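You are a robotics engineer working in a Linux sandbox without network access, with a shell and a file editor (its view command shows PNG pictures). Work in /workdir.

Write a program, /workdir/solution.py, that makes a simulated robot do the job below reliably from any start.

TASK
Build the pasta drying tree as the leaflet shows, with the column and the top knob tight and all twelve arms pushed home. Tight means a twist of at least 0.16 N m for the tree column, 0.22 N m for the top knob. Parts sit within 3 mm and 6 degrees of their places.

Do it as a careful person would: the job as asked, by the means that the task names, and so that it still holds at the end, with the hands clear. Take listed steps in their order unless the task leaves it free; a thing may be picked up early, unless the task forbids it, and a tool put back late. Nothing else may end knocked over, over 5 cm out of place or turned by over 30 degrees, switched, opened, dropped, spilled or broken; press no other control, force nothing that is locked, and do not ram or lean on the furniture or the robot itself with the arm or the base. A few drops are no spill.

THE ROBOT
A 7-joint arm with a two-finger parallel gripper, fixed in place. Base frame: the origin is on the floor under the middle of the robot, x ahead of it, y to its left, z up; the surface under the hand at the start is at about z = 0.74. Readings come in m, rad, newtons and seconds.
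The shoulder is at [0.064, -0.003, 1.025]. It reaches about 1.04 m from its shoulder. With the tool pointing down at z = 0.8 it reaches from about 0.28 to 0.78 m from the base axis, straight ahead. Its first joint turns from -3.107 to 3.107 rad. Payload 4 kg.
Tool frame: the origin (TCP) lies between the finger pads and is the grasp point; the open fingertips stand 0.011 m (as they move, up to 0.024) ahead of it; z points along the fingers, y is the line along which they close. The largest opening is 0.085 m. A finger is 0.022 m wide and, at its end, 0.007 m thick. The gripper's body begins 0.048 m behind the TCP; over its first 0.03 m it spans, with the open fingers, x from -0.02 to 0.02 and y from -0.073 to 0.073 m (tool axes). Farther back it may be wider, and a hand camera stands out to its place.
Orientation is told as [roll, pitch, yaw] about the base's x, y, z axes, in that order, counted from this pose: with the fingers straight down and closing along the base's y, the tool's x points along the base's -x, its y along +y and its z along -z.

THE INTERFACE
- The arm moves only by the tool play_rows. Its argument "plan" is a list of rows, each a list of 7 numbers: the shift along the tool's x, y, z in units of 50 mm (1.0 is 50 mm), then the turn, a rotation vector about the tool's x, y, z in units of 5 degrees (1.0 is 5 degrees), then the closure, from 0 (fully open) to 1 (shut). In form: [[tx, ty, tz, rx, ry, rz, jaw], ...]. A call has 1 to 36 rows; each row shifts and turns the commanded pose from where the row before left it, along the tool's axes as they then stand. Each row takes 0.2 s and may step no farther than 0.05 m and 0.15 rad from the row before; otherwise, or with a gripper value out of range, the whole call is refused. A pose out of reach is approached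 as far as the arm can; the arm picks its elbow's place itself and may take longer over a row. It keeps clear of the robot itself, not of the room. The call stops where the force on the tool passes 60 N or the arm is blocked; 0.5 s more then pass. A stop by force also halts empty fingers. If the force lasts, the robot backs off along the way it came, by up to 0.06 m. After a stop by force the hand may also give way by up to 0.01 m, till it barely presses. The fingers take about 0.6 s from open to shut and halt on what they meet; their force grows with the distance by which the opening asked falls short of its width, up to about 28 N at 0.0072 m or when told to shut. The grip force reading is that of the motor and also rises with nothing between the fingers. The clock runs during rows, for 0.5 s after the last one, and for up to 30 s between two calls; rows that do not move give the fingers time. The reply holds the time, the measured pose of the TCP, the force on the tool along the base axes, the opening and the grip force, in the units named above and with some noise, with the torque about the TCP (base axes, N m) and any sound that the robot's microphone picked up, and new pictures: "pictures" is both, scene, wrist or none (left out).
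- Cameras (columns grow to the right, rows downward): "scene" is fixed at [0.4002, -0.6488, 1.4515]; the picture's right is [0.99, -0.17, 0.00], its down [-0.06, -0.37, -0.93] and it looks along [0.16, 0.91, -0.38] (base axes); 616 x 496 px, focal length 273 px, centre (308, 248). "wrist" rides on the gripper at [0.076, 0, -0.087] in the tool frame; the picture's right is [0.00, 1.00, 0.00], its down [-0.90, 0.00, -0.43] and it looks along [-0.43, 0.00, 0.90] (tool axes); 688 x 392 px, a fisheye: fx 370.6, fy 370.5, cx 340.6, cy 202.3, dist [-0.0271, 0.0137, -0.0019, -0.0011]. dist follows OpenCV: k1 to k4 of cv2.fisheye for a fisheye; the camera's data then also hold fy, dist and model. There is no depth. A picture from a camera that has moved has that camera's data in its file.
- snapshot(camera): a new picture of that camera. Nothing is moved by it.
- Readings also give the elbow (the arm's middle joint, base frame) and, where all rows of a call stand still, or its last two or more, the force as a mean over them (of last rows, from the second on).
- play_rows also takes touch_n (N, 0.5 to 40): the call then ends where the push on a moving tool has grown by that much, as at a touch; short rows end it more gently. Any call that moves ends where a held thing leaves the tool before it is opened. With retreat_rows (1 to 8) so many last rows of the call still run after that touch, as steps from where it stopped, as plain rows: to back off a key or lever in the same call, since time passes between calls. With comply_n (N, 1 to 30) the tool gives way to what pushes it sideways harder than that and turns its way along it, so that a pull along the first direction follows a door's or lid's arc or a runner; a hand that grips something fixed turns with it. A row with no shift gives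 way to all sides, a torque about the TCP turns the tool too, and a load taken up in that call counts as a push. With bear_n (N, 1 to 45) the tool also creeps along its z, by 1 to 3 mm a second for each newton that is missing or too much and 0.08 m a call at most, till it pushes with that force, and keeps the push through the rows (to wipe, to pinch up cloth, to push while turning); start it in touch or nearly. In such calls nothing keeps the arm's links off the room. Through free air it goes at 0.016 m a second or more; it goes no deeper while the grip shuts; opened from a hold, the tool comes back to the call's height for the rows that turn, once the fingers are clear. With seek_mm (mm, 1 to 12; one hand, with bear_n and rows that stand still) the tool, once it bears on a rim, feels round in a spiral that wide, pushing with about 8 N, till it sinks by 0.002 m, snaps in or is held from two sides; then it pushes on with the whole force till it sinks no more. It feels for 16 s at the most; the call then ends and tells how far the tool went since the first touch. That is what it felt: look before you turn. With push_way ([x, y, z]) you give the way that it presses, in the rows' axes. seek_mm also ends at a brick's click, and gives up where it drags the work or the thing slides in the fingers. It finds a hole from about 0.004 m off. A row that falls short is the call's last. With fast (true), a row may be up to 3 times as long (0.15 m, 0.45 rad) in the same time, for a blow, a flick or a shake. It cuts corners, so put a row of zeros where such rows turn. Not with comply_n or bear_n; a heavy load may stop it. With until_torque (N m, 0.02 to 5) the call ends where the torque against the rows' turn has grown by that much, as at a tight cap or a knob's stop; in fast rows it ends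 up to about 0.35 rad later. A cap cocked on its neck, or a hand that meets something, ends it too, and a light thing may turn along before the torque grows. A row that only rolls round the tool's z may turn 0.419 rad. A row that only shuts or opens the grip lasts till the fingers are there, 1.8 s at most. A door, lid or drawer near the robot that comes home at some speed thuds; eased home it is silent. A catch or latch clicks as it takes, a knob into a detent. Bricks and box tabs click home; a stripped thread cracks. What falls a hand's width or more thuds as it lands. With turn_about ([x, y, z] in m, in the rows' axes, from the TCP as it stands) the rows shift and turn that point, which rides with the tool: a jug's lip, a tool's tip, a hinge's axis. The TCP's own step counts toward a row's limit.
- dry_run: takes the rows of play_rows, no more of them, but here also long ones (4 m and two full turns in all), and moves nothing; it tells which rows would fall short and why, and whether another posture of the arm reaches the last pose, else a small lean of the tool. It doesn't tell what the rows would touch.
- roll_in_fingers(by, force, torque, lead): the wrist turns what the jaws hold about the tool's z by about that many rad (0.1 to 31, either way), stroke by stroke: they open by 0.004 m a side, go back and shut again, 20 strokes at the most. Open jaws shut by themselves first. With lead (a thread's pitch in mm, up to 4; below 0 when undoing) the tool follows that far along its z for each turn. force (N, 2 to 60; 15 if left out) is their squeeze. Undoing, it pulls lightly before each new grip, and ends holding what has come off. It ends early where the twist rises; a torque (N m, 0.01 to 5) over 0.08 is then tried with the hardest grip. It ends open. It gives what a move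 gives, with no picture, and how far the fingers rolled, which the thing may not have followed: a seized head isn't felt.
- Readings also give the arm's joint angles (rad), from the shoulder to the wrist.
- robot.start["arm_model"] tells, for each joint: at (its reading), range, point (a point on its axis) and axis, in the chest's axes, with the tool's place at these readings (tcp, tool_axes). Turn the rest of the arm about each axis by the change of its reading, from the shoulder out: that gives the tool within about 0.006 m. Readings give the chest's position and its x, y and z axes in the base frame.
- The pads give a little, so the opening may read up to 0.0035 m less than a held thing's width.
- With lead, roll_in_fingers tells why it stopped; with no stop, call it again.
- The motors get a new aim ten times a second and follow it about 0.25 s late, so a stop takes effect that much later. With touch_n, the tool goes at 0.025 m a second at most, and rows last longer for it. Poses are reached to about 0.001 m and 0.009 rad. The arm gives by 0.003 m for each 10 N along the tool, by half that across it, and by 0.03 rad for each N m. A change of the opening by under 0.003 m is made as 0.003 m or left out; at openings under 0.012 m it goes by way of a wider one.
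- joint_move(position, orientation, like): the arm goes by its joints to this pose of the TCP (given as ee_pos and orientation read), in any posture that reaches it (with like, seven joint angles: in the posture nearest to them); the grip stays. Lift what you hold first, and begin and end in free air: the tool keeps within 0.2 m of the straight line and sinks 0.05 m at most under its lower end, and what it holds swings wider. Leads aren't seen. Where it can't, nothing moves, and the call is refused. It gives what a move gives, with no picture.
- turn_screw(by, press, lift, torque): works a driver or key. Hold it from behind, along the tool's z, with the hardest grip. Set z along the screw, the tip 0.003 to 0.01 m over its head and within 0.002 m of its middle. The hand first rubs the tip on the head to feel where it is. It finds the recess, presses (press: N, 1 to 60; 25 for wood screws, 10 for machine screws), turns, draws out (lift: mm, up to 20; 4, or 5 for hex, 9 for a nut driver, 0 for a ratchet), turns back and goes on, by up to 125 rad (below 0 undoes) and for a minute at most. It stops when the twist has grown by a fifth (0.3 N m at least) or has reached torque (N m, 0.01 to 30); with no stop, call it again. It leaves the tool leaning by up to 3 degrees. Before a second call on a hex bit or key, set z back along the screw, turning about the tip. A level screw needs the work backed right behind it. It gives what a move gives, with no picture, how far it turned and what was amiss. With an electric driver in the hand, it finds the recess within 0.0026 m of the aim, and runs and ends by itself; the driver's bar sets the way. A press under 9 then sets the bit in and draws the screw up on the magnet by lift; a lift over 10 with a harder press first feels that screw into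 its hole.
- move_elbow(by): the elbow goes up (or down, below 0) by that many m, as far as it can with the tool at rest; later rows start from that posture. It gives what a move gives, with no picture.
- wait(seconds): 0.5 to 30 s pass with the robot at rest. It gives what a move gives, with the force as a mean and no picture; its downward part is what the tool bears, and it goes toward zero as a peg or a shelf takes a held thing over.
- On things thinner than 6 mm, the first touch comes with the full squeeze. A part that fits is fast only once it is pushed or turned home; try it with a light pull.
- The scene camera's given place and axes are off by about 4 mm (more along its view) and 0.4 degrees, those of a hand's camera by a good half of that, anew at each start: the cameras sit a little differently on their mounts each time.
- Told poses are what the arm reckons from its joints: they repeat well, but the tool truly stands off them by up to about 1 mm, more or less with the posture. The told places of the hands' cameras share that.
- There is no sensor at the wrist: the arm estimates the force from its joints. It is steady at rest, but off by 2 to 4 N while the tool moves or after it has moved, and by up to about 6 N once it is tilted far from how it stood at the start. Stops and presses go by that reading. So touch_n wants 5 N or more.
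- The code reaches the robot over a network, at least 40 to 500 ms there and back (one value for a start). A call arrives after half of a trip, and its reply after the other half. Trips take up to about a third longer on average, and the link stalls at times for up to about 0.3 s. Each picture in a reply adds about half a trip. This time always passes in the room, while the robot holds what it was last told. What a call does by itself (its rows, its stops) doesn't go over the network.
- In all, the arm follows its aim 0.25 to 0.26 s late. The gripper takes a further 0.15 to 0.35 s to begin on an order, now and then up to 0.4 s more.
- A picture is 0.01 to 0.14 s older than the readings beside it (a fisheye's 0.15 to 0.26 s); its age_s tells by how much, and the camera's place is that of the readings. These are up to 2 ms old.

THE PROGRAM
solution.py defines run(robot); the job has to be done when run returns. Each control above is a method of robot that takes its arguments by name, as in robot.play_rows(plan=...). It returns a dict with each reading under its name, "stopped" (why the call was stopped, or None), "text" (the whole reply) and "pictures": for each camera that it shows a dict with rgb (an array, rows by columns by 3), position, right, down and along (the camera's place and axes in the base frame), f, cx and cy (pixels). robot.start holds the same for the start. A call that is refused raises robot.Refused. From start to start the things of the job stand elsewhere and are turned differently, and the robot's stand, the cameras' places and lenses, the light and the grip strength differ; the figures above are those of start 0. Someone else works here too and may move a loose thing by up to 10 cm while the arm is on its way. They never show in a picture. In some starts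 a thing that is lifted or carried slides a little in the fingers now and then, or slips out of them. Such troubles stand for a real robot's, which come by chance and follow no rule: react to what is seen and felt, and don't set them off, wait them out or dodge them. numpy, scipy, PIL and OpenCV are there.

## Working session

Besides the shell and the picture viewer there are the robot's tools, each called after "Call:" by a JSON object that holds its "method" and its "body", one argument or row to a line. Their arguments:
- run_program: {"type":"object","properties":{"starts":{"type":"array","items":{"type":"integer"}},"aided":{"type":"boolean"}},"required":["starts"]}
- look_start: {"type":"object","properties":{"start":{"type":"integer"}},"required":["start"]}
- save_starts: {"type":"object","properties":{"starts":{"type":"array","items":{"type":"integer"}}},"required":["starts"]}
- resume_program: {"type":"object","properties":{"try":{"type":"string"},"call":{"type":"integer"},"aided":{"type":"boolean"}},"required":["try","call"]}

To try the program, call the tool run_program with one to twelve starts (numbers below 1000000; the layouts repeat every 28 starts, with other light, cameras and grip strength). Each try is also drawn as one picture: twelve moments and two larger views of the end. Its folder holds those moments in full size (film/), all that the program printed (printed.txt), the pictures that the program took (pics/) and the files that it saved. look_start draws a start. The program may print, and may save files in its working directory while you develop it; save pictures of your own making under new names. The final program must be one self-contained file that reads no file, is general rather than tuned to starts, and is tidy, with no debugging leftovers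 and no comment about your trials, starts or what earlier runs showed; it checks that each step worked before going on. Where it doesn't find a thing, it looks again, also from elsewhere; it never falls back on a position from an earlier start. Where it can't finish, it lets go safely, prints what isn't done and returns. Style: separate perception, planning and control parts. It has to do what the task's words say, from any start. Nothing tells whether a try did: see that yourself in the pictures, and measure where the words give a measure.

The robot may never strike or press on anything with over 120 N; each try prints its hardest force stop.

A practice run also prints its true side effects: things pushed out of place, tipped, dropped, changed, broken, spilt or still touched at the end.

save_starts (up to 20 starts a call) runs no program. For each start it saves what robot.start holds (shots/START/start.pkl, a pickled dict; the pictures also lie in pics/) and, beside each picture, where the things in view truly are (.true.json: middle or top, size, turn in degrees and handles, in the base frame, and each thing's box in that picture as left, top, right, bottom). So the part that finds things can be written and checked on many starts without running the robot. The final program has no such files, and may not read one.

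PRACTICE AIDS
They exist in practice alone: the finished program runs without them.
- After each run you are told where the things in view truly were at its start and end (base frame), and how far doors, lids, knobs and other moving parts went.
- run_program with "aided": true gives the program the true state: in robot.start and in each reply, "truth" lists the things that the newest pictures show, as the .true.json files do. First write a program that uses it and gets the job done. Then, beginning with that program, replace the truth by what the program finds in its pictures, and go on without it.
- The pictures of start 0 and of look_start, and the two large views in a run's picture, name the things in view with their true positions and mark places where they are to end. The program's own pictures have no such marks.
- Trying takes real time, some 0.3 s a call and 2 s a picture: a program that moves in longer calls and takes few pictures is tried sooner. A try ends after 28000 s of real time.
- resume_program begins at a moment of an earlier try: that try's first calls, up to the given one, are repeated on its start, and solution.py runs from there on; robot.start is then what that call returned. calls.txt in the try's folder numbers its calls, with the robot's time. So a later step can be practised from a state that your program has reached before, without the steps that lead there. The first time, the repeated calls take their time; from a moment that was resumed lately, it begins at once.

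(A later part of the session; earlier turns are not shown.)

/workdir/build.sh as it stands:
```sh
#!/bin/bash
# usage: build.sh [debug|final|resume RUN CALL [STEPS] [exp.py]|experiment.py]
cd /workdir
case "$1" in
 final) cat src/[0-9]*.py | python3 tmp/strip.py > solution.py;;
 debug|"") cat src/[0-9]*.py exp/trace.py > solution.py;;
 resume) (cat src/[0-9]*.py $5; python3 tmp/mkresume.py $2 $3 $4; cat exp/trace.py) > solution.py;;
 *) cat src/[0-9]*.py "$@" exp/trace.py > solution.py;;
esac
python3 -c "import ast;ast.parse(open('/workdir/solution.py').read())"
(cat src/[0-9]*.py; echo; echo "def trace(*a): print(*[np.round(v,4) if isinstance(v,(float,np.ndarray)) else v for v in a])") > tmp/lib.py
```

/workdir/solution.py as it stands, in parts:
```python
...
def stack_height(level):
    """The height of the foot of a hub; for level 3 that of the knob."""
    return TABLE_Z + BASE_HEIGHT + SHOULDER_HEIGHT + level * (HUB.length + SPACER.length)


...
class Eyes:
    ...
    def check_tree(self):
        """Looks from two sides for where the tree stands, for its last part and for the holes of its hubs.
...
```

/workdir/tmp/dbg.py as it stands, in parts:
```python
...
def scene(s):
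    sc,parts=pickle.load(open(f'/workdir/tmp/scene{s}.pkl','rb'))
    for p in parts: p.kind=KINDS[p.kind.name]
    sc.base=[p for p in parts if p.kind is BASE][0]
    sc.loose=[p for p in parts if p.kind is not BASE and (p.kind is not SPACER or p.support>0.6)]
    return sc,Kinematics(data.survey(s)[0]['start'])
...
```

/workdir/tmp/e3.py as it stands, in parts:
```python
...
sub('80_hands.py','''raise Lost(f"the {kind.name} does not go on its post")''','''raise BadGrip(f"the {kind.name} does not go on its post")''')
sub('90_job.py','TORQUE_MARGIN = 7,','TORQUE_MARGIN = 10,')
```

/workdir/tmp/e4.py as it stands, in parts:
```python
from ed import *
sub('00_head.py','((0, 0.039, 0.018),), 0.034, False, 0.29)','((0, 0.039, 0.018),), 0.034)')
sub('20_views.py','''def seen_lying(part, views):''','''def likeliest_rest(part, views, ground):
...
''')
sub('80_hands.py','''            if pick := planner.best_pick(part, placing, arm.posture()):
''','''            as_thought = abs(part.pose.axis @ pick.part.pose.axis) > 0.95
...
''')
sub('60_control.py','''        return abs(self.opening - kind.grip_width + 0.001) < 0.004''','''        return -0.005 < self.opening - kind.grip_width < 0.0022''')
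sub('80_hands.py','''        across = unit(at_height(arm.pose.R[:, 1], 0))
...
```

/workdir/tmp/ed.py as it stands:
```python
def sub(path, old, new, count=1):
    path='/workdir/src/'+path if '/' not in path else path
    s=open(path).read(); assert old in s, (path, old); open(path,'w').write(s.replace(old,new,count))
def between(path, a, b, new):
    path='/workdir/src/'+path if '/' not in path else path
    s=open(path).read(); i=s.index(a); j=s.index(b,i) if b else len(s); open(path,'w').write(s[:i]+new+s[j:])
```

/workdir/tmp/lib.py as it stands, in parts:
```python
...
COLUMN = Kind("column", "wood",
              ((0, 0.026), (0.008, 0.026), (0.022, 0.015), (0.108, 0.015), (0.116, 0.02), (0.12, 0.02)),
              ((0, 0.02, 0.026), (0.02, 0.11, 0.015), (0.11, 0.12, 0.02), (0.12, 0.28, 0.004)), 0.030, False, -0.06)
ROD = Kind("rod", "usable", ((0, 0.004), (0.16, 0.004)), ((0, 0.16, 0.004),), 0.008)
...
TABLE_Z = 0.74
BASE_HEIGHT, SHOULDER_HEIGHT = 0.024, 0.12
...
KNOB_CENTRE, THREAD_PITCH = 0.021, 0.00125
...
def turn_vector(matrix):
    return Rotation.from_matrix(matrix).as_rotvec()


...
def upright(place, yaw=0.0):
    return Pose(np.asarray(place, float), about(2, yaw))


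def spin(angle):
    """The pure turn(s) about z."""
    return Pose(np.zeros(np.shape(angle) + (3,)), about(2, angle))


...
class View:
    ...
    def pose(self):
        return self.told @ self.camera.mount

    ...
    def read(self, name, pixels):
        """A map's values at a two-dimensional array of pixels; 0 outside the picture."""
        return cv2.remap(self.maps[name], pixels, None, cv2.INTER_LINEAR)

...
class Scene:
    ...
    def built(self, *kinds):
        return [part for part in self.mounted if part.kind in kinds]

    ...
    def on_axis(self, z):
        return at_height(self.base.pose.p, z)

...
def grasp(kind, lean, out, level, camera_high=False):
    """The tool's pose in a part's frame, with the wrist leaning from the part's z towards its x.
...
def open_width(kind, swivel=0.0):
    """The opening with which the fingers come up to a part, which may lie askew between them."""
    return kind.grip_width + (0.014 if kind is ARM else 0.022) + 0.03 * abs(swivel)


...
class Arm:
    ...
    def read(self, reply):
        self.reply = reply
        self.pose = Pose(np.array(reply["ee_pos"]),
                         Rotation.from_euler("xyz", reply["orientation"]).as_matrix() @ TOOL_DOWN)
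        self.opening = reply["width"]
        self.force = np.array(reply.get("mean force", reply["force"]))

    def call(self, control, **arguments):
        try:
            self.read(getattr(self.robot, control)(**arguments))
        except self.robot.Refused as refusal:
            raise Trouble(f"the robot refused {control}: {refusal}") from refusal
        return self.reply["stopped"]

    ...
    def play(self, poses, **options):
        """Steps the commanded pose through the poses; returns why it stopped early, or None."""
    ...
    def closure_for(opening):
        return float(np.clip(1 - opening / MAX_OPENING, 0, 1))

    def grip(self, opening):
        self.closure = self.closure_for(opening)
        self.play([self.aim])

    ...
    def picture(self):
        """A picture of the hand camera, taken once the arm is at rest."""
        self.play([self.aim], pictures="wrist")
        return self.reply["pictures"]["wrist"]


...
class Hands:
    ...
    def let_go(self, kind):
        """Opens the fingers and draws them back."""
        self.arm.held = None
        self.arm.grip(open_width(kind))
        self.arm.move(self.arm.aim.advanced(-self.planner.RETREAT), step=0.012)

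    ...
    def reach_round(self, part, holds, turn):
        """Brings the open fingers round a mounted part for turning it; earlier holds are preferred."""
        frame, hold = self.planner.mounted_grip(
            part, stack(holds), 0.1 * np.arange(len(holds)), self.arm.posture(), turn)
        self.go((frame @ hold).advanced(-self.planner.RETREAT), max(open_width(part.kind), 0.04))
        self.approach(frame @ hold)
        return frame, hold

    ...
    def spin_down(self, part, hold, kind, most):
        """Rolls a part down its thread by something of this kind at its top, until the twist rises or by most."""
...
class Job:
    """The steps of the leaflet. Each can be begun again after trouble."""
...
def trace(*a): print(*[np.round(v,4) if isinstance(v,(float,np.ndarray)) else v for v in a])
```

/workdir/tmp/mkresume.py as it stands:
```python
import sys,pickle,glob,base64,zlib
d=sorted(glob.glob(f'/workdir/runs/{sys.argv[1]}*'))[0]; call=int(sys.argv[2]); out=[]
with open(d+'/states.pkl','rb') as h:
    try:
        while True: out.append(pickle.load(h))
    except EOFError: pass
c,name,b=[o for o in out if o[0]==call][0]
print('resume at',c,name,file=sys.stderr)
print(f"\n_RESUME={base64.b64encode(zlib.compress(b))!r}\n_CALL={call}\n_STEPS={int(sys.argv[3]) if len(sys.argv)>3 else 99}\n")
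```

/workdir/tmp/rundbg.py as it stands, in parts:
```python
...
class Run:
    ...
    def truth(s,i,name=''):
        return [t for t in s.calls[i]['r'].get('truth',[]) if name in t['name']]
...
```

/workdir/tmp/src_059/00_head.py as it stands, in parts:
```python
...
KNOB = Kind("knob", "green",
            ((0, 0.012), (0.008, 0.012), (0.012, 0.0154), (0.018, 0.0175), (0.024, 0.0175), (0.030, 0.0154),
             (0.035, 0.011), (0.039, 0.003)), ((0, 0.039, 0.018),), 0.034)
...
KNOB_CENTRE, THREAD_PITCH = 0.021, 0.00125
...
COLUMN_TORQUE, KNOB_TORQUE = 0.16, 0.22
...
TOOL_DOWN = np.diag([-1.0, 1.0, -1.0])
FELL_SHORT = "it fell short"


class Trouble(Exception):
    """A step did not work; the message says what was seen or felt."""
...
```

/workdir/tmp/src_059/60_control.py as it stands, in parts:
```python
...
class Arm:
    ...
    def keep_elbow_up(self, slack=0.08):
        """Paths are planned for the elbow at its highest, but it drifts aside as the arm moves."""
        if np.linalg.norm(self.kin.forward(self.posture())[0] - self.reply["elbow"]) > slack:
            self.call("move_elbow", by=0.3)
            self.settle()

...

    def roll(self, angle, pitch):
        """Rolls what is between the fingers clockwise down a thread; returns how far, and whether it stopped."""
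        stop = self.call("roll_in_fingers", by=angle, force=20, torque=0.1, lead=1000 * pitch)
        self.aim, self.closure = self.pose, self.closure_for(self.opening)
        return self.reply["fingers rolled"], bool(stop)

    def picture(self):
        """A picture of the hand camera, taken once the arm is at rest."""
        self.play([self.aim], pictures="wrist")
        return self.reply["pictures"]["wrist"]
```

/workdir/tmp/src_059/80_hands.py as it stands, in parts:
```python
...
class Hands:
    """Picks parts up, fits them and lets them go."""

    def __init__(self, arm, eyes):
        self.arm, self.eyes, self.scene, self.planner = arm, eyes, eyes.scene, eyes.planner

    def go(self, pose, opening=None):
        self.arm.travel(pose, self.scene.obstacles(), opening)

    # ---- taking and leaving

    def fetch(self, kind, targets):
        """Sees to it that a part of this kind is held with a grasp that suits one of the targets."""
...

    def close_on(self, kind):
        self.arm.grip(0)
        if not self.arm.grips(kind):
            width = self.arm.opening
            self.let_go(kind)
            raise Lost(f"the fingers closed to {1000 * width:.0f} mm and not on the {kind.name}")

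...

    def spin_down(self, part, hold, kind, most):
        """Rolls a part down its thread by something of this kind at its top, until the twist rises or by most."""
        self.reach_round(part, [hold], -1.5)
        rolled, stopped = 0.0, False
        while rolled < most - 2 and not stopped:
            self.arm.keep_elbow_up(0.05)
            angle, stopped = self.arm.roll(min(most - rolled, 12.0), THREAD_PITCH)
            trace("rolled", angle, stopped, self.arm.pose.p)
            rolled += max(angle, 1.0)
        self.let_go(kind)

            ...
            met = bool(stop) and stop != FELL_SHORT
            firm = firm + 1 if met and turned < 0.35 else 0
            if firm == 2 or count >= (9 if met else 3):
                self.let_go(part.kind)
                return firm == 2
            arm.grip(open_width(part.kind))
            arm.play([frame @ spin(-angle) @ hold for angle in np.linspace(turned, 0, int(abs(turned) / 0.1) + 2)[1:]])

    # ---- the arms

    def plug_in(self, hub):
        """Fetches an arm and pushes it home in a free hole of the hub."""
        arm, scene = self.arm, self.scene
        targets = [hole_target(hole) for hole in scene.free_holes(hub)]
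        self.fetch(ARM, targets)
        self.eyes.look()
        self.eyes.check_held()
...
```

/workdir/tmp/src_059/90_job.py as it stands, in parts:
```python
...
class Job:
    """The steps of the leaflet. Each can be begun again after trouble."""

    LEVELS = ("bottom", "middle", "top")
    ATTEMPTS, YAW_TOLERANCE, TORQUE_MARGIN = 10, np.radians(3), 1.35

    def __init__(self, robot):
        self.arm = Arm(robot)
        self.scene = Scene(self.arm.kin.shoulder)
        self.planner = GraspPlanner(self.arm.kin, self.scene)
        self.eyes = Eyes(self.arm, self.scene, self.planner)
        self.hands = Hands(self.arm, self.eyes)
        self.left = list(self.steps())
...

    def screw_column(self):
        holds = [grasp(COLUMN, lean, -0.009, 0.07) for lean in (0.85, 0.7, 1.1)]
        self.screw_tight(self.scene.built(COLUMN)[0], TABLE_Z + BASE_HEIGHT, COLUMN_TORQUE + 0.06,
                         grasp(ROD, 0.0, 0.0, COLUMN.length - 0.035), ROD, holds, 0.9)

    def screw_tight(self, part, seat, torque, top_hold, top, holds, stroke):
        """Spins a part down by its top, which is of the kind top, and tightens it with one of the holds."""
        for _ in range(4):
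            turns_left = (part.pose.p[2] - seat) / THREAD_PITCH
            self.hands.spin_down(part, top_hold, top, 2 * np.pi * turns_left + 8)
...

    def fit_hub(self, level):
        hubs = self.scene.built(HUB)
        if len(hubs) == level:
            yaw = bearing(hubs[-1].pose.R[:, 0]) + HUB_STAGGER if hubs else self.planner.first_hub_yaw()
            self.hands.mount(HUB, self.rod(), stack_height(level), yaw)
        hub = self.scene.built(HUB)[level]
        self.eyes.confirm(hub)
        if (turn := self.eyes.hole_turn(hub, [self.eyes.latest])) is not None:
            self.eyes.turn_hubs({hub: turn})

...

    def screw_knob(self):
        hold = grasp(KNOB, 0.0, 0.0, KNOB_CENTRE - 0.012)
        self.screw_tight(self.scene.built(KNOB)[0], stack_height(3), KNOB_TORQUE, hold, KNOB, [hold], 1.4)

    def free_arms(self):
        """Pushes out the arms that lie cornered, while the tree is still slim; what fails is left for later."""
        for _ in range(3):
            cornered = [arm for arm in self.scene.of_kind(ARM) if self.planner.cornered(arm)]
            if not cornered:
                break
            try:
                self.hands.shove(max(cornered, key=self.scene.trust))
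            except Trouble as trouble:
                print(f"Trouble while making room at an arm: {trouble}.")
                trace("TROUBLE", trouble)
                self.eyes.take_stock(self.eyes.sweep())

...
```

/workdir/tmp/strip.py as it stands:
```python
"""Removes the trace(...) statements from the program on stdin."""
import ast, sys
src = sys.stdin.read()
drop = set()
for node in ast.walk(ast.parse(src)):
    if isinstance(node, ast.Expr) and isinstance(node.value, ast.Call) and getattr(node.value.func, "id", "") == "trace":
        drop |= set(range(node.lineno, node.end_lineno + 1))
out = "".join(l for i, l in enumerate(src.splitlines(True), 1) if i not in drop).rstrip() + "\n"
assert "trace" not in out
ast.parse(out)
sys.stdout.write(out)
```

```bash
cd /workdir; cat > exp/x_tight2.py <<'E'


def _screw_column(self):
    arm, h = self.arm, self.hands
    part = self.scene.built(COLUMN)[0]
    top_hold = grasp(ROD, 0.0, 0.0, COLUMN.length - 0.035)
    holds = [grasp(COLUMN, lean, -0.009, 0.07) for lean in (0.85, 0.7, 1.1)]
    def roll(by, torque, force=20, lead=1.25):
        stop = arm.call("roll_in_fingers", by=by, force=force, torque=torque, **({'lead': lead} if lead else {}))
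        arm.aim, arm.closure = arm.pose, arm.closure_for(arm.opening)
        trace("roll", by, torque, force, "->", float(arm.reply["fingers rolled"]), arm.reply.get("strokes"), stop)
        return stop
    def strokes(label, limits, opening, length=0.6, pre=0.0):
        for lim in limits:
            arm.grip(opening); g = arm.reply['grip_force']; w = arm.opening
            if pre: arm.play([frame @ spin(-a) @ hold for a in np.arange(0.04, pre + 0.001, 0.04)])
            t0 = arm.reply['ft_torque'][2]
            stop = arm.play([frame @ spin(-a) @ hold for a in np.arange(pre + 0.04, length, 0.04)], **({'until_torque': lim} if lim else {}))
            turned = -turn_vector(arm.pose.R @ (frame @ hold).R.T)[2]; t1 = arm.reply['ft_torque'][2]
            arm.grip(open_width(COLUMN)); t2 = arm.reply['ft_torque'][2]
            trace(label, lim, "pre", pre, "grip", float(g), w * 1e3, "turned", turned, bool(stop), "T", float(t0), float(t1), float(t2))
            arm.play([frame @ spin(-a) @ hold for a in np.linspace(turned, 0, int(abs(turned) / 0.1) + 2)[1:]])
    h.reach_round(part, [top_hold], -1.5)
    roll(12.0, 0.03)
    h.let_go(ROD)
    frame, hold = h.reach_round(part, holds, -0.9)
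    strokes("free", (0.15, 0.15, 0.2, 0.3), 0.0)
    strokes("free", (0.1, 0.15, 0.15, 0.2, 0.2), 0.0, pre=0.08)
    h.let_go(COLUMN)
    h.reach_round(part, [top_hold], -1.5)
    for t in (0.03, 0.03, 0.03):
        if roll(12.0, t): break
    for t in (0.04, 0.05, 0.06, 0.07): roll(1.0, t)
    h.let_go(ROD)
    part.pose = upright(self.scene.on_axis(TABLE_Z + BASE_HEIGHT))
    frame, hold = h.reach_round(part, holds, -0.9)
    for o in (0.031, 0.030, 0.029, 0.028, 0.027, 0.026, 0.024, 0.0):
        arm.grip(o); trace("grip", o * 1e3, arm.opening * 1e3, float(arm.reply['grip_force'])); arm.grip(open_width(COLUMN))
    arm.picture()
    strokes("seated", (None, None), 0.029)
    strokes("tight", (0.15, 0.15, 0.2, 0.2, 0.25, 0.3), 0.029, pre=0.08)
    strokes("hard", (None, None, None), 0.0, 0.88)
    strokes("hard", (0.2, 0.3, 0.4, 0.5, 0.6, 0.7), 0.0, pre=0.08)
    h.let_go(COLUMN)
    arm.picture()
    self.left[1:] = []
Job.screw_column = _screw_column
E
./build.sh exp/x_tight2.py
```

```text
(no output)
```

Call:
{"method": "run_program", "body": {
  "starts": [20,24],
  "aided": true
}}

```text
start 20: the program ran to its end; ended at 469 s after 218 calls; force stops 0; side effects: none; picture: runs/062_start20/film.png
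truly, at the start (base frame, m): marble base middle [0.436, -0.009, 0.759], turned -96.0 degrees; arm hub middle [0.279, 0.472, 0.754], turned -98.0 degrees; tree spacer middle [0.28, -0.28, 0.75], turned -104.0 degrees; drying arm middle [0.404, 0.348, 0.746], turned -85.0 degrees; drying arm middle [0.398, 0.542, 0.746], turned 153.0 degrees; drying arm middle [0.636, 0.403, 0.746], turned 131.0 degrees; drying arm middle [0.618, 0.257, 0.76], turned -178.0 degrees; arm hub middle [0.287, 0.061, 0.754], turned 46.0 degrees; tree spacer middle [0.655, -0.205, 0.75], turned -91.0 degrees; drying arm middle [0.336, 0.15, 0.746], turned 160.0 degrees; drying arm middle [0.643, 0.079, 0.746], turned 0.0 degrees; drying arm middle [0.657, -0.084, 0.746], turned -86.0 degrees; drying arm middle [0.583, -0.052, 0.746], turned 81.0 degrees; arm hub middle [0.333, 0.322, 0.754], turned -45.0 degrees; tree spacer middle [0.502, -0.51, 0.75], turned 52.0 degrees; drying arm middle [0.39, -0.387, 0.746], turned -90.0 degrees
truly, at the end (base frame, m): marble base middle [0.433, -0.011, 0.759], turned -96.0 degrees; arm hub middle [0.279, 0.472, 0.754], turned -98.0 degrees; tree spacer middle [0.28, -0.28, 0.75], turned -104.0 degrees; drying arm middle [0.404, 0.348, 0.746], turned -85.0 degrees; drying arm middle [0.398, 0.542, 0.746], turned 153.0 degrees; drying arm middle [0.636, 0.403, 0.746], turned 131.0 degrees; drying arm middle [0.618, 0.257, 0.76], turned -178.0 degrees; arm hub middle [0.287, 0.061, 0.754], turned 46.0 degrees; tree spacer middle [0.655, -0.205, 0.75], turned -91.0 degrees; drying arm middle [0.336, 0.15, 0.746], turned 160.0 degrees; drying arm middle [0.643, 0.079, 0.746], turned 0.0 degrees; drying arm middle [0.657, -0.084, 0.746], turned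 -86.0 degrees; drying arm middle [0.583, -0.052, 0.746], turned 81.0 degrees; arm hub middle [0.333, 0.322, 0.754], turned -45.0 degrees; tree spacer middle [0.502, -0.51, 0.75], turned 52.0 degrees; drying arm middle [0.39, -0.387, 0.746], turned -90.0 degrees
The tree is built.

start 24: the program ran to its end; ended at 507 s after 211 calls; force stops 0; side effects: none; picture: runs/062_start24/film.png
truly, at the start (base frame, m): marble base middle [0.436, -0.039, 0.759], turned -86.0 degrees; arm hub middle [0.319, 0.29, 0.754], turned 24.0 degrees; tree spacer middle [0.291, -0.077, 0.75], turned 163.0 degrees; drying arm middle [0.289, 0.471, 0.746], turned 131.0 degrees; drying arm middle [0.498, 0.447, 0.746], turned 38.0 degrees; drying arm middle [0.391, 0.357, 0.746], turned 94.0 degrees; drying arm middle [0.5, 0.235, 0.761], turned 7.0 degrees; arm hub middle [0.297, 0.116, 0.754], turned 134.0 degrees; tree spacer middle [0.265, -0.189, 0.75], turned 2.0 degrees; drying arm middle [0.666, 0.141, 0.746], turned -179.0 degrees; drying arm middle [0.633, 0.269, 0.746], turned -81.0 degrees; drying arm middle [0.314, -0.201, 0.746], turned -93.0 degrees; drying arm middle [0.594, -0.291, 0.759], turned 3.0 degrees; arm hub middle [0.418, 0.097, 0.754], turned 174.0 degrees; tree spacer middle [0.274, -0.029, 0.75], turned 178.0 degrees; drying arm middle [0.595, -0.475, 0.746], turned -13.0 degrees
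truly, at the end (base frame, m): marble base middle [0.431, -0.044, 0.759], turned -88.0 degrees; arm hub middle [0.319, 0.29, 0.754], turned 24.0 degrees; tree spacer middle [0.291, -0.077, 0.75], turned 163.0 degrees; drying arm middle [0.289, 0.471, 0.746], turned 131.0 degrees; drying arm middle [0.498, 0.447, 0.746], turned 38.0 degrees; drying arm middle [0.391, 0.357, 0.746], turned 94.0 degrees; drying arm middle [0.5, 0.235, 0.761], turned 7.0 degrees; arm hub middle [0.297, 0.116, 0.754], turned 134.0 degrees; tree spacer middle [0.265, -0.189, 0.75], turned 2.0 degrees; drying arm middle [0.666, 0.141, 0.746], turned -179.0 degrees; drying arm middle [0.633, 0.269, 0.746], turned -81.0 degrees; drying arm middle [0.314, -0.201, 0.746], turned -93.0 degrees; drying arm middle [0.594, -0.291, 0.759], turned 3.0 degrees; arm hub middle [0.418, 0.097, 0.754], turned 174.0 degrees; tree spacer middle [0.274, -0.029, 0.75], turned 178.0 degrees; drying arm middle [0.595, -0.475, 0.746], turned -13.0 degrees
The tree is built.
```

```bash
cd /workdir; for s in 20 24; do echo == $s; sed -n '/screwing the column/,$p' runs/062_start$s/trace.txt | cut -c1-200; done
```

```text
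== 20
[51 123s c40] STEP screwing the column tight
[55 142s c40]    ! roll_in_fingers stopped: the twist at the wrist rose to the torque asked for
[55 142s c40] roll 12.00 0.03 20 -> 0.04 2 the twist at the wrist rose to the torque asked for
[63 159s c41] free 0.15 pre 0.00 grip 42.70 30.40 turned 0.56 False T 0.39 0.54 0.51
[67 164s c41] free 0.15 pre 0.00 grip 43.00 30.00 turned 0.02 True T 0.28 0.27 0.32
[71 171s c41] free 0.20 pre 0.00 grip 42.40 30.00 turned 0.56 False T 0.38 0.43 0.54
[75 179s c41] free 0.30 pre 0.00 grip 42.90 30.00 turned 0.55 False T 0.57 0.45 0.22
[80 188s c41] free 0.10 pre 0.08 grip 43.00 30.00 turned 0.56 False T 0.43 0.54 0.58
[85 195s c41] free 0.15 pre 0.08 grip 42.80 30.40 turned 0.21 True T 0.18 0.49 0.51
[90 203s c41] free 0.15 pre 0.08 grip 42.70 30.80 turned 0.41 True T 0.44 0.34 0.36
[95 212s c41] free 0.20 pre 0.08 grip 42.80 30.80 turned 0.36 True T 0.39 0.51 0.52
[100 218s c41] free 0.20 pre 0.08 grip 42.70 30.00 turned 0.16 True T 0.20 0.28 0.31
[107 241s c42]    ! roll_in_fingers stopped: the twist at the wrist rose to the torque asked for
[107 241s c42] roll 12.00 0.03 20 -> 0.04 2 the twist at the wrist rose to the torque asked for
[108 252s c42]    ! roll_in_fingers stopped: the twist at the wrist rose to the torque asked for
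[108 252s c42] roll 1.00 0.04 20 -> 0.04 2 the twist at the wrist rose to the torque asked for
[109 265s c42]    ! roll_in_fingers stopped: the twist at the wrist rose to the torque asked for
[109 265s c42] roll 1.00 0.05 20 -> 0.42 2 the twist at the wrist rose to the torque asked for
[110 279s c42]    ! roll_in_fingers stopped: the twist at the wrist rose to the torque asked for
[110 279s c42] roll 1.00 0.06 20 -> 0.65 2 the twist at the wrist rose to the torque asked for
[111 286s c42] roll 1.00 0.07 20 -> 0.99 1 None
[117 298s c42] grip 31.00 31.20 1.00
[119 300s c42] grip 30.00 30.40 0.60
[121 302s c42] grip 29.00 30.00 1.50
[123 305s c42] grip 28.00 30.00 17.50
[125 308s c42] grip 27.00 30.00 16.80
[127 310s c42] grip 26.00 30.00 21.30
[129 313s c42] grip 24.00 30.00 33.20
[131 316s c42] grip 0.00 30.00 42.70
[136 324s c42] seated None pre 0.00 grip 3.30 30.00 turned 0.56 False T 0.39 0.09 0.12
[140 331s c42] seated None pre 0.00 grip 4.90 30.00 turned 0.56 False T 0.24 0.18 0.12
[145 338s c42] tight 0.15 pre 0.08 grip 5.10 30.00 turned 0.13 True T 0.15 0.32 0.32
[150 343s c42] tight 0.15 pre 0.08 grip 16.50 30.40 turned 0.12 True T 0.18 0.33 0.30
[155 351s c42] tight 0.20 pre 0.08 grip 16.60 30.80 turned 0.56 False T 0.37 0.01 -0.03
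[160 358s c42] tight 0.20 pre 0.08 grip 16.60 30.80 turned 0.17 True T 0.31 0.31 0.32
[165 365s c42] tight 0.25 pre 0.08 grip 19.80 30.00 turned 0.55 False T 0.52 0.18 0.21
[170 375s c42] tight 0.30 pre 0.08 grip 4.90 30.00 turned 0.56 False T 0.08 0.21 -0.02
[174 384s c42] hard None pre 0.00 grip 42.50 30.00 turned 0.83 False T 0.24 0.16 0.09
[178 394s c42] hard None pre 0.00 grip 42.60 30.80 turned 0.83 False T 0.04 -0.14 -0.10
[182 404s c42] hard None pre 0.00 grip 42.50 30.40 turned 0.83 False T 0.04 0.02 0.10
[187 414s c42] hard 0.20 pre 0.08 grip 42.50 30.40 turned 0.55 False T 0.16 0.19 0.25
[192 423s c42] hard 0.30 pre 0.08 grip 43.00 30.40 turned 0.55 False T 0.29 0.06 0.12
[197 432s c42] hard 0.40 pre 0.08 grip 42.90 30.00 turned 0.55 False T 0.07 0.21 0.22
[202 442s c42] hard 0.50 pre 0.08 grip 42.80 30.00 turned 0.55 False T 0.39 0.06 0.13
[207 450s c42] hard 0.60 pre 0.08 grip 43.00 30.00 turned 0.55 False T 0.34 0.25 0.33
[212 459s c42] hard 0.70 pre 0.08 grip 42.90 30.00 turned 0.55 False T 0.05 -0.04 0.07
== 24
[44 116s c41] STEP screwing the column tight
[48 136s c42]    ! roll_in_fingers stopped: the twist at the wrist rose to the torque asked for
[48 136s c42] roll 12.00 0.03 20 -> 0.21 2 the twist at the wrist rose to the torque asked for
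[56 154s c42] free 0.15 pre 0.00 grip 22.30 29.90 turned 0.30 True T 0.24 0.38 0.36
[60 161s c42] free 0.15 pre 0.00 grip 21.40 30.80 turned 0.56 False T 0.15 0.12 0.35
[64 169s c42] free 0.20 pre 0.00 grip 21.40 30.80 turned 0.56 False T 0.26 0.28 0.30
[68 177s c42] free 0.30 pre 0.00 grip 21.60 30.80 turned 0.56 False T 0.27 0.14 0.17
[73 183s c42] free 0.10 pre 0.08 grip 21.70 30.80 turned 0.11 True T 0.02 0.08 0.06
[78 191s c42] free 0.15 pre 0.08 grip 21.70 29.90 turned 0.56 False T 0.27 0.35 0.30
[83 199s c42] free 0.15 pre 0.08 grip 21.90 29.90 turned 0.56 False T 0.33 0.51 0.53
[88 208s c42] free 0.20 pre 0.08 grip 21.50 29.90 turned 0.42 True T 0.13 0.13 0.10
[93 216s c42] free 0.20 pre 0.08 grip 21.80 30.40 turned 0.57 False T 0.39 0.22 0.35
[100 241s c43]    ! roll_in_fingers stopped: the twist at the wrist rose to the torque asked for
[100 241s c43] roll 12.00 0.03 20 -> 0.04 2 the twist at the wrist rose to the torque asked for
[101 254s c43]    ! roll_in_fingers stopped: the twist at the wrist rose to the torque asked for
[101 254s c43] roll 1.00 0.04 20 -> 0.47 2 the twist at the wrist rose to the torque asked for
[102 262s c43] roll 1.00 0.05 20 -> 0.99 1 None
[103 270s c43] roll 1.00 0.06 20 -> 0.99 1 None
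[104 284s c43] roll 1.00 0.07 20 -> 0.99 2 None
[110 296s c44] grip 31.00 31.30 0.10
[112 298s c44] grip 30.00 30.40 0.40
[114 305s c44] grip 29.00 30.40 4.00
[116 312s c44] grip 28.00 30.40 6.40
[118 314s c44] grip 27.00 30.40 6.70
[120 317s c44] grip 26.00 30.40 21.60
[122 320s c44] grip 24.00 30.40 21.10
[124 324s c44] grip 0.00 30.40 21.40
[128 333s c44]    ! play_rows stopped in row 6: the held thing left the tool
[129 334s c44] seated None pre 0.00 grip 3.80 30.40 turned 0.21 True T 0.01 0.23 0.19
[133 345s c44] seated None pre 0.00 grip 3.80 30.80 turned 0.56 False T 0.18 -0.03 0.10
[138 354s c44] tight 0.15 pre 0.08 grip 1.90 29.90 turned 0.56 False T 0.01 0.05 -0.05
[143 361s c44] tight 0.15 pre 0.08 grip 2.00 29.90 turned 0.28 True T 0.00 0.26 0.25
[147 372s c44]    ! play_rows stopped in row 8: the held thing left the tool
[148 373s c44] tight 0.20 pre 0.08 grip 3.90 30.80 turned 0.38 True T 0.19 0.10 0.12
[153 381s c44] tight 0.20 pre 0.08 grip 3.70 30.80 turned 0.56 False T 0.09 -0.13 0.04
[158 394s c44] tight 0.25 pre 0.08 grip 4.10 30.80 turned 0.56 False T -0.01 0.05 0.07
[163 407s c44] tight 0.30 pre 0.08 grip 4.10 30.80 turned 0.56 False T 0.17 -0.28 -0.27
[167 418s c44] hard None pre 0.00 grip 22.30 30.80 turned 0.84 False T 0.05 0.16 0.22
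[171 428s c44] hard None pre 0.00 grip 21.90 30.80 turned 0.83 False T 0.02 0.09 0.13
[175 438s c44] hard None pre 0.00 grip 22.20 30.80 turned 0.83 False T 0.03 0.13 0.20
[180 450s c44] hard 0.20 pre 0.08 grip 21.60 30.80 turned 0.56 False T -0.09 0.08 0.11
[185 458s c44] hard 0.30 pre 0.08 grip 21.60 29.90 turned 0.56 False T -0.06 0.05 0.18
[190 469s c44] hard 0.40 pre 0.08 grip 21.80 29.90 turned 0.55 False T -0.20 -0.18 -0.13
[195 478s c44] hard 0.50 pre 0.08 grip 21.90 29.90 turned 0.55 False T 0.02 -0.03 0.04
[200 487s c44] hard 0.60 pre 0.08 grip 22.00 29.90 turned 0.55 False T -0.08 0.08 0.19
[205 497s c44] hard 0.70 pre 0.08 grip 22.20 29.90 turned 0.55 False T 0.01 0.09 0.14
```

```bash
cd /workdir; python3 - <<'E'
s=open('exp/x_tight2.py').read()
a=s.index("    h.reach_round(part, [top_hold], -1.5)\n    roll(12.0, 0.03)"); b=s.index("    h.let_go(COLUMN)\n    arm.picture()\n    self.left")
s=s[:a]+'''    seat = TABLE_Z + BASE_HEIGHT
    h.spin_down(part, top_hold, ROD, 2 * np.pi * (part.pose.p[2] - seat) / THREAD_PITCH + 8)
    part.pose = upright(self.scene.on_axis(seat))
    frame, hold = h.reach_round(part, holds, -0.9)
    arm.picture()
    for k in range(3):
        strokes("seated", (None,), 0.0255, 0.3); arm.picture()
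    strokes("tight", (0.3, 0.3, 0.4, 0.5, 0.6), 0.0255); arm.picture()
    for k in range(3):
        strokes("hard", (None,), 0.0, 0.6); arm.picture()
    strokes("hard", (0.3, 0.3, 0.4, 0.5, 0.6, 0.7, 0.8, 0.9), 0.0)
'''+s[b:]
open('exp/x_tight3.py','w').write(s)
E
./build.sh resume 062_start20 51 1 exp/x_tight3.py
```

```text
resume at 51 screwing the column tight
```

Call:
{"method": "resume_program", "body": {
  "try": "062_start20",
  "call": 51,
  "aided": true
}}

```text
start 20: the program ran to its end; ended at 427 s after 100 calls; force stops 0; side effects: none; picture: runs/063_start20/film.png
truly, at the start (base frame, m): marble base middle [0.436, -0.009, 0.759], turned -96.0 degrees; arm hub middle [0.279, 0.472, 0.754], turned -98.0 degrees; tree spacer middle [0.28, -0.28, 0.75], turned -104.0 degrees; drying arm middle [0.404, 0.348, 0.746], turned -85.0 degrees; drying arm middle [0.398, 0.542, 0.746], turned 153.0 degrees; drying arm middle [0.636, 0.403, 0.746], turned 131.0 degrees; drying arm middle [0.618, 0.257, 0.76], turned -178.0 degrees; arm hub middle [0.287, 0.061, 0.754], turned 46.0 degrees; tree spacer middle [0.655, -0.205, 0.75], turned -91.0 degrees; drying arm middle [0.336, 0.15, 0.746], turned 160.0 degrees; drying arm middle [0.643, 0.079, 0.746], turned 0.0 degrees; drying arm middle [0.657, -0.084, 0.746], turned -86.0 degrees; drying arm middle [0.583, -0.052, 0.746], turned 81.0 degrees; arm hub middle [0.333, 0.322, 0.754], turned -45.0 degrees; tree spacer middle [0.502, -0.51, 0.75], turned 52.0 degrees; drying arm middle [0.39, -0.387, 0.746], turned -90.0 degrees
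truly, at the end (base frame, m): marble base middle [0.438, 0.003, 0.759], turned -177.0 degrees; arm hub middle [0.279, 0.472, 0.754], turned -98.0 degrees; tree spacer middle [0.28, -0.28, 0.75], turned -104.0 degrees; drying arm middle [0.404, 0.348, 0.746], turned -85.0 degrees; drying arm middle [0.398, 0.542, 0.746], turned 153.0 degrees; drying arm middle [0.636, 0.403, 0.746], turned 131.0 degrees; drying arm middle [0.618, 0.257, 0.76], turned -178.0 degrees; arm hub middle [0.287, 0.061, 0.754], turned 46.0 degrees; tree spacer middle [0.655, -0.205, 0.75], turned -91.0 degrees; drying arm middle [0.336, 0.15, 0.746], turned 160.0 degrees; drying arm middle [0.643, 0.079, 0.746], turned 0.0 degrees; drying arm middle [0.657, -0.084, 0.746], turned -86.0 degrees; drying arm middle [0.583, -0.052, 0.746], turned 81.0 degrees; arm hub middle [0.333, 0.322, 0.754], turned -45.0 degrees; tree spacer middle [0.502, -0.51, 0.75], turned 52.0 degrees; drying arm middle [0.39, -0.387, 0.746], turned -90.0 degrees
The tree is built.
```

```bash
cd /workdir; cut -c1-200 runs/063_start20/trace.txt; cd tmp; python3 - <<'E'
from rundbg import *
r=Run('063_start20')
for i in r.pics: print(i,[(t['centre'],t['yaw']) for t in r.truth(i,'marble')])
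E
```

```text
[51 0s c0] STEP screwing the column tight
[55 178s c0] rolled 12.01 False [ 0.4367 -0.0082  1.036 ]
[56 235s c0] rolled 12.01 False [ 0.4365 -0.0083  1.0331]
[57 275s c0]    ! roll_in_fingers stopped: the twist at the wrist rose to the torque asked for
[57 275s c0] rolled 2.65 True [ 0.4367 -0.0083  1.0329]
[66 292s c1] seated None pre 0.00 grip 21.10 30.00 turned 0.28 False T 0.49 0.59 0.40
[71 298s c1] seated None pre 0.00 grip 24.70 30.80 turned 0.28 False T 0.18 0.61 0.49
[76 305s c1] seated None pre 0.00 grip 25.50 30.80 turned 0.28 False T 0.22 0.55 0.42
[81 310s c1] tight 0.30 pre 0.00 grip 25.30 30.80 turned 0.01 True T 0.36 0.34 0.43
[85 314s c1] tight 0.30 pre 0.00 grip 25.00 30.40 turned 0.01 True T 0.47 0.03 0.56
[89 318s c1] tight 0.40 pre 0.00 grip 24.60 30.40 turned -0.00 True T 0.26 0.41 0.47
[93 326s c1] tight 0.50 pre 0.00 grip 25.10 30.40 turned 0.47 True T 0.38 0.43 0.52
[97 335s c1] tight 0.60 pre 0.00 grip 25.10 30.40 turned 0.50 True T 0.51 0.50 0.57
[102 344s c1] hard None pre 0.00 grip 42.70 30.40 turned 0.54 False T 0.22 1.00 0.44
[107 352s c1] hard None pre 0.00 grip 42.60 29.60 turned 0.54 False T 0.29 0.69 0.34
[112 361s c1] hard None pre 0.00 grip 42.50 30.40 turned 0.54 False T 0.43 0.87 0.46
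[117 367s c1] hard 0.30 pre 0.00 grip 43.20 30.00 turned 0.05 True T 0.57 -0.25 0.21
[121 373s c1] hard 0.30 pre 0.00 grip 42.50 30.00 turned 0.12 True T 0.58 0.18 0.36
[125 378s c1] hard 0.40 pre 0.00 grip 42.60 30.00 turned 0.07 True T 0.26 0.38 0.51
[129 384s c1] hard 0.50 pre 0.00 grip 42.60 30.00 turned 0.12 True T 0.45 0.02 0.27
[133 389s c1] hard 0.60 pre 0.00 grip 42.50 30.00 turned 0.12 True T 0.32 0.53 0.45
[137 398s c1] hard 0.70 pre 0.00 grip 42.30 30.00 turned 0.50 True T 0.42 0.29 0.41
[141 407s c1] hard 0.80 pre 0.00 grip 43.00 30.00 turned 0.54 False T 0.70 0.97 0.58
[145 415s c1] hard 0.90 pre 0.00 grip 42.90 29.60 turned 0.34 True T 0.09 0.49 0.47
63 [([0.436, -0.009, 0.759], -96.0)]
68 [([0.436, -0.009, 0.759], -96.0)]
73 [([0.436, -0.009, 0.759], -96.0)]
78 [([0.436, -0.009, 0.759], -96.0)]
99 [([0.436, -0.009, 0.759], -96.0)]
104 [([0.437, -0.004, 0.759], -103.0)]
109 [([0.439, -0.002, 0.759], -126.0)]
114 [([0.438, 0.001, 0.759], -136.0)]
149 [([0.438, 0.003, 0.759], -177.0)]
151 [([0.438, 0.003, 0.759], -177.0)]
```

```bash
cd /workdir/tmp; python3 - <<'E'
from ed import *
import inspect, ed
print(inspect.getsource(ed))
E
```

```text
def sub(path, old, new, count=1):
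    path='/workdir/src/'+path if '/' not in path else path
    s=open(path).read(); assert old in s, (path, old); open(path,'w').write(s.replace(old,new,count))
def between(path, a, b, new):
    path='/workdir/src/'+path if '/' not in path else path
    s=open(path).read(); i=s.index(a); j=s.index(b,i) if b else len(s); open(path,'w').write(s[:i]+new+s[j:])
```

```bash
cd /workdir/tmp; python3 - <<'E'
from ed import *
sub('00_head.py','''FELL_SHORT = "it fell short"
''','''FELL_SHORT = "it fell short"
TORQUE_MET = "torque"       # the word in the reason of every stop at a torque that was asked for
''')
between('60_control.py','    def roll(self, angle, pitch):','    def picture(self):','''    def roll(self, angle, torque):
        """Rolls what is between the fingers clockwise down a thread; returns how far, and why it stopped or None."""
        stop = self.call("roll_in_fingers", by=angle, force=20, torque=torque, lead=1000 * THREAD_PITCH)
        self.aim, self.closure = self.pose, self.closure_for(self.opening)
        trace("rolled", angle, torque, self.reply["fingers rolled"], stop, self.pose.p)
        return self.reply["fingers rolled"], stop

''')
sub('80_hands.py','''    def close_on(self, kind):
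        self.arm.grip(0)
''','''    def close_on(self, kind, opening=0.0):
        self.arm.grip(opening)
''')
between('80_hands.py','    def spin_down(self, part, hold, kind, most):','    # ---- the arms','''    # ---- the threads

    def spin_down(self, part, hold, seat, torque):
        """Rolls a part down its thread to the height seat; returns whether the twist rose to the torque there.

        The open fingers stay round it.
        """
        left, stop = 2 * np.pi * (part.pose.p[2] - seat) / THREAD_PITCH + 8, None
        self.reach_round(part, [hold], -1.5)
        while left > 2 and not stop:
            self.arm.keep_elbow_up(0.05)
            angle, stop = self.arm.roll(min(left, 12.0), torque)
            left -= max(angle, 1.0)
        part.pose = upright(self.scene.on_axis(seat))
        return TORQUE_MET in (stop or "")

    def screw_knob(self, knob):
        """Screws the knob down and, once it bears its torque, well beyond that; returns whether it is tight."""
        tight = self.spin_down(knob, grasp(KNOB, 0.0, 0.0, KNOB_CENTRE - 0.012), stack_height(3), KNOB_TORQUE)
        if tight:
            self.arm.roll(1.0, 1.5 * KNOB_TORQUE)
        self.let_go(KNOB)
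        return tight

    def screw_column(self, column):
        """Spins the column down by its rod and tightens it by its shaft; returns whether it is tight.

        The torque on a leaning hand is only roughly known. So two short strokes in a row have to meet about twice
        the torque, and a last one goes on until the fingers slip, with a grip too light to turn the base.
        """
        self.spin_down(column, grasp(ROD, 0.0, 0.0, COLUMN.length - 0.035), TABLE_Z + BASE_HEIGHT, 0.1)
        self.let_go(ROD)
        holds = [grasp(COLUMN, lean, -0.009, 0.07) for lean in (0.85, 0.7, 1.1)]
        frame, hold = self.reach_round(column, holds, -self.STROKE)
        turns, firm = [], False
        while not firm and len(turns) < 10 and turns.count(np.inf) < 4:
            turns.append(self.stroke(frame, hold, 1.85 * COLUMN_TORQUE))
            firm = len(turns) > 1 and max(turns[-2:]) < 0.35
        if firm:
            self.stroke(frame, hold, 3.75 * COLUMN_TORQUE, COLUMN.grip_width - 0.005)
        self.let_go(COLUMN)
        return firm

    def stroke(self, frame, hold, torque, opening=0.0):
        """Turns the column slowly and goes back open; returns how soon it met the torque, infinite if it did not."""
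        arm = self.arm
        self.close_on(COLUMN, opening)
        stop = arm.play([frame @ spin(-angle) @ hold for angle in np.arange(0.04, self.STROKE, 0.04)],
                        until_torque=torque)
        turned = -turn_vector(arm.pose.R @ (frame @ hold).R.T)[2]
        trace("tighten", turned, stop, arm.reply["ft_torque"], arm.force, arm.reply["grip_force"])
        arm.grip(open_width(COLUMN))
        arm.play([frame @ spin(-angle) @ hold for angle in np.linspace(turned, 0, int(abs(turned) / 0.1) + 2)[1:]])
        return turned if TORQUE_MET in (stop or "") else np.inf

''')
sub('80_hands.py','''    """Picks parts up, fits them and lets them go."""
''','''    """Picks parts up, fits them and lets them go."""

    STROKE = 0.9
''')
between('90_job.py','    def screw_column(self):','    def fit_hub(self, level):','''    def screw_column(self):
        self.screw_tight(self.hands.screw_column, self.scene.built(COLUMN)[0])

    def screw_tight(self, screw, part):
        if not any(screw(part) for _ in range(4)):
            raise Trouble(f"the {part.kind.name} does not get tight")
        self.eyes.check_tree()

''')
between('90_job.py','    def screw_knob(self):','    def free_arms(self):','''    def screw_knob(self):
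        self.screw_tight(self.hands.screw_knob, self.scene.built(KNOB)[0])

''')
sub('90_job.py','ATTEMPTS, YAW_TOLERANCE, TORQUE_MARGIN = 10, np.radians(3), 1.35','ATTEMPTS, YAW_TOLERANCE = 10, np.radians(3)')
E
cd /workdir; cat > exp/x_tight4.py <<'E'


def _ladder(self, label, by, torques, force=60):
    arm = self.arm
    for t in torques:
        stop = arm.call("roll_in_fingers", by=by, force=force, torque=t)
        arm.aim, arm.closure = arm.pose, arm.closure_for(arm.opening)
        r = arm.reply
        trace(label, t, "rolled", float(r["fingers rolled"]), "strokes", r.get("strokes"), stop)
        if not stop: return t

_sk = Job.screw_knob
def _screw_knob(self):
    _sk(self)
    h = self.hands
    hold = grasp(KNOB, 0.0, 0.0, KNOB_CENTRE - 0.012); part = self.scene.built(KNOB)[0]
    h.reach_round(part, [hold], 0.0)
    _ladder(self, "undo", -0.8, (0.16, 0.18, 0.20, 0.22, 0.24, 0.26, 0.28, 0.32))
    _ladder(self, "do", 2.0, (0.22, 0.24, 0.26, 0.28, 0.30, 0.32, 0.34, 0.36, 0.4, 0.45, 0.5, 0.55, 0.6))
    h.let_go(KNOB); self.eyes.check_tree()
    self.left[1:] = []
Job.screw_knob = _screw_knob
E
./build.sh exp/x_tight4.py; grep -n "TORQUE_MET" solution.py
```

```text
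78:TORQUE_MET = "torque"       # the word in the reason of every stop at a torque that was asked for
2547:        return TORQUE_MET in (stop or "")
2586:        return turned if TORQUE_MET in (stop or "") else np.inf
```

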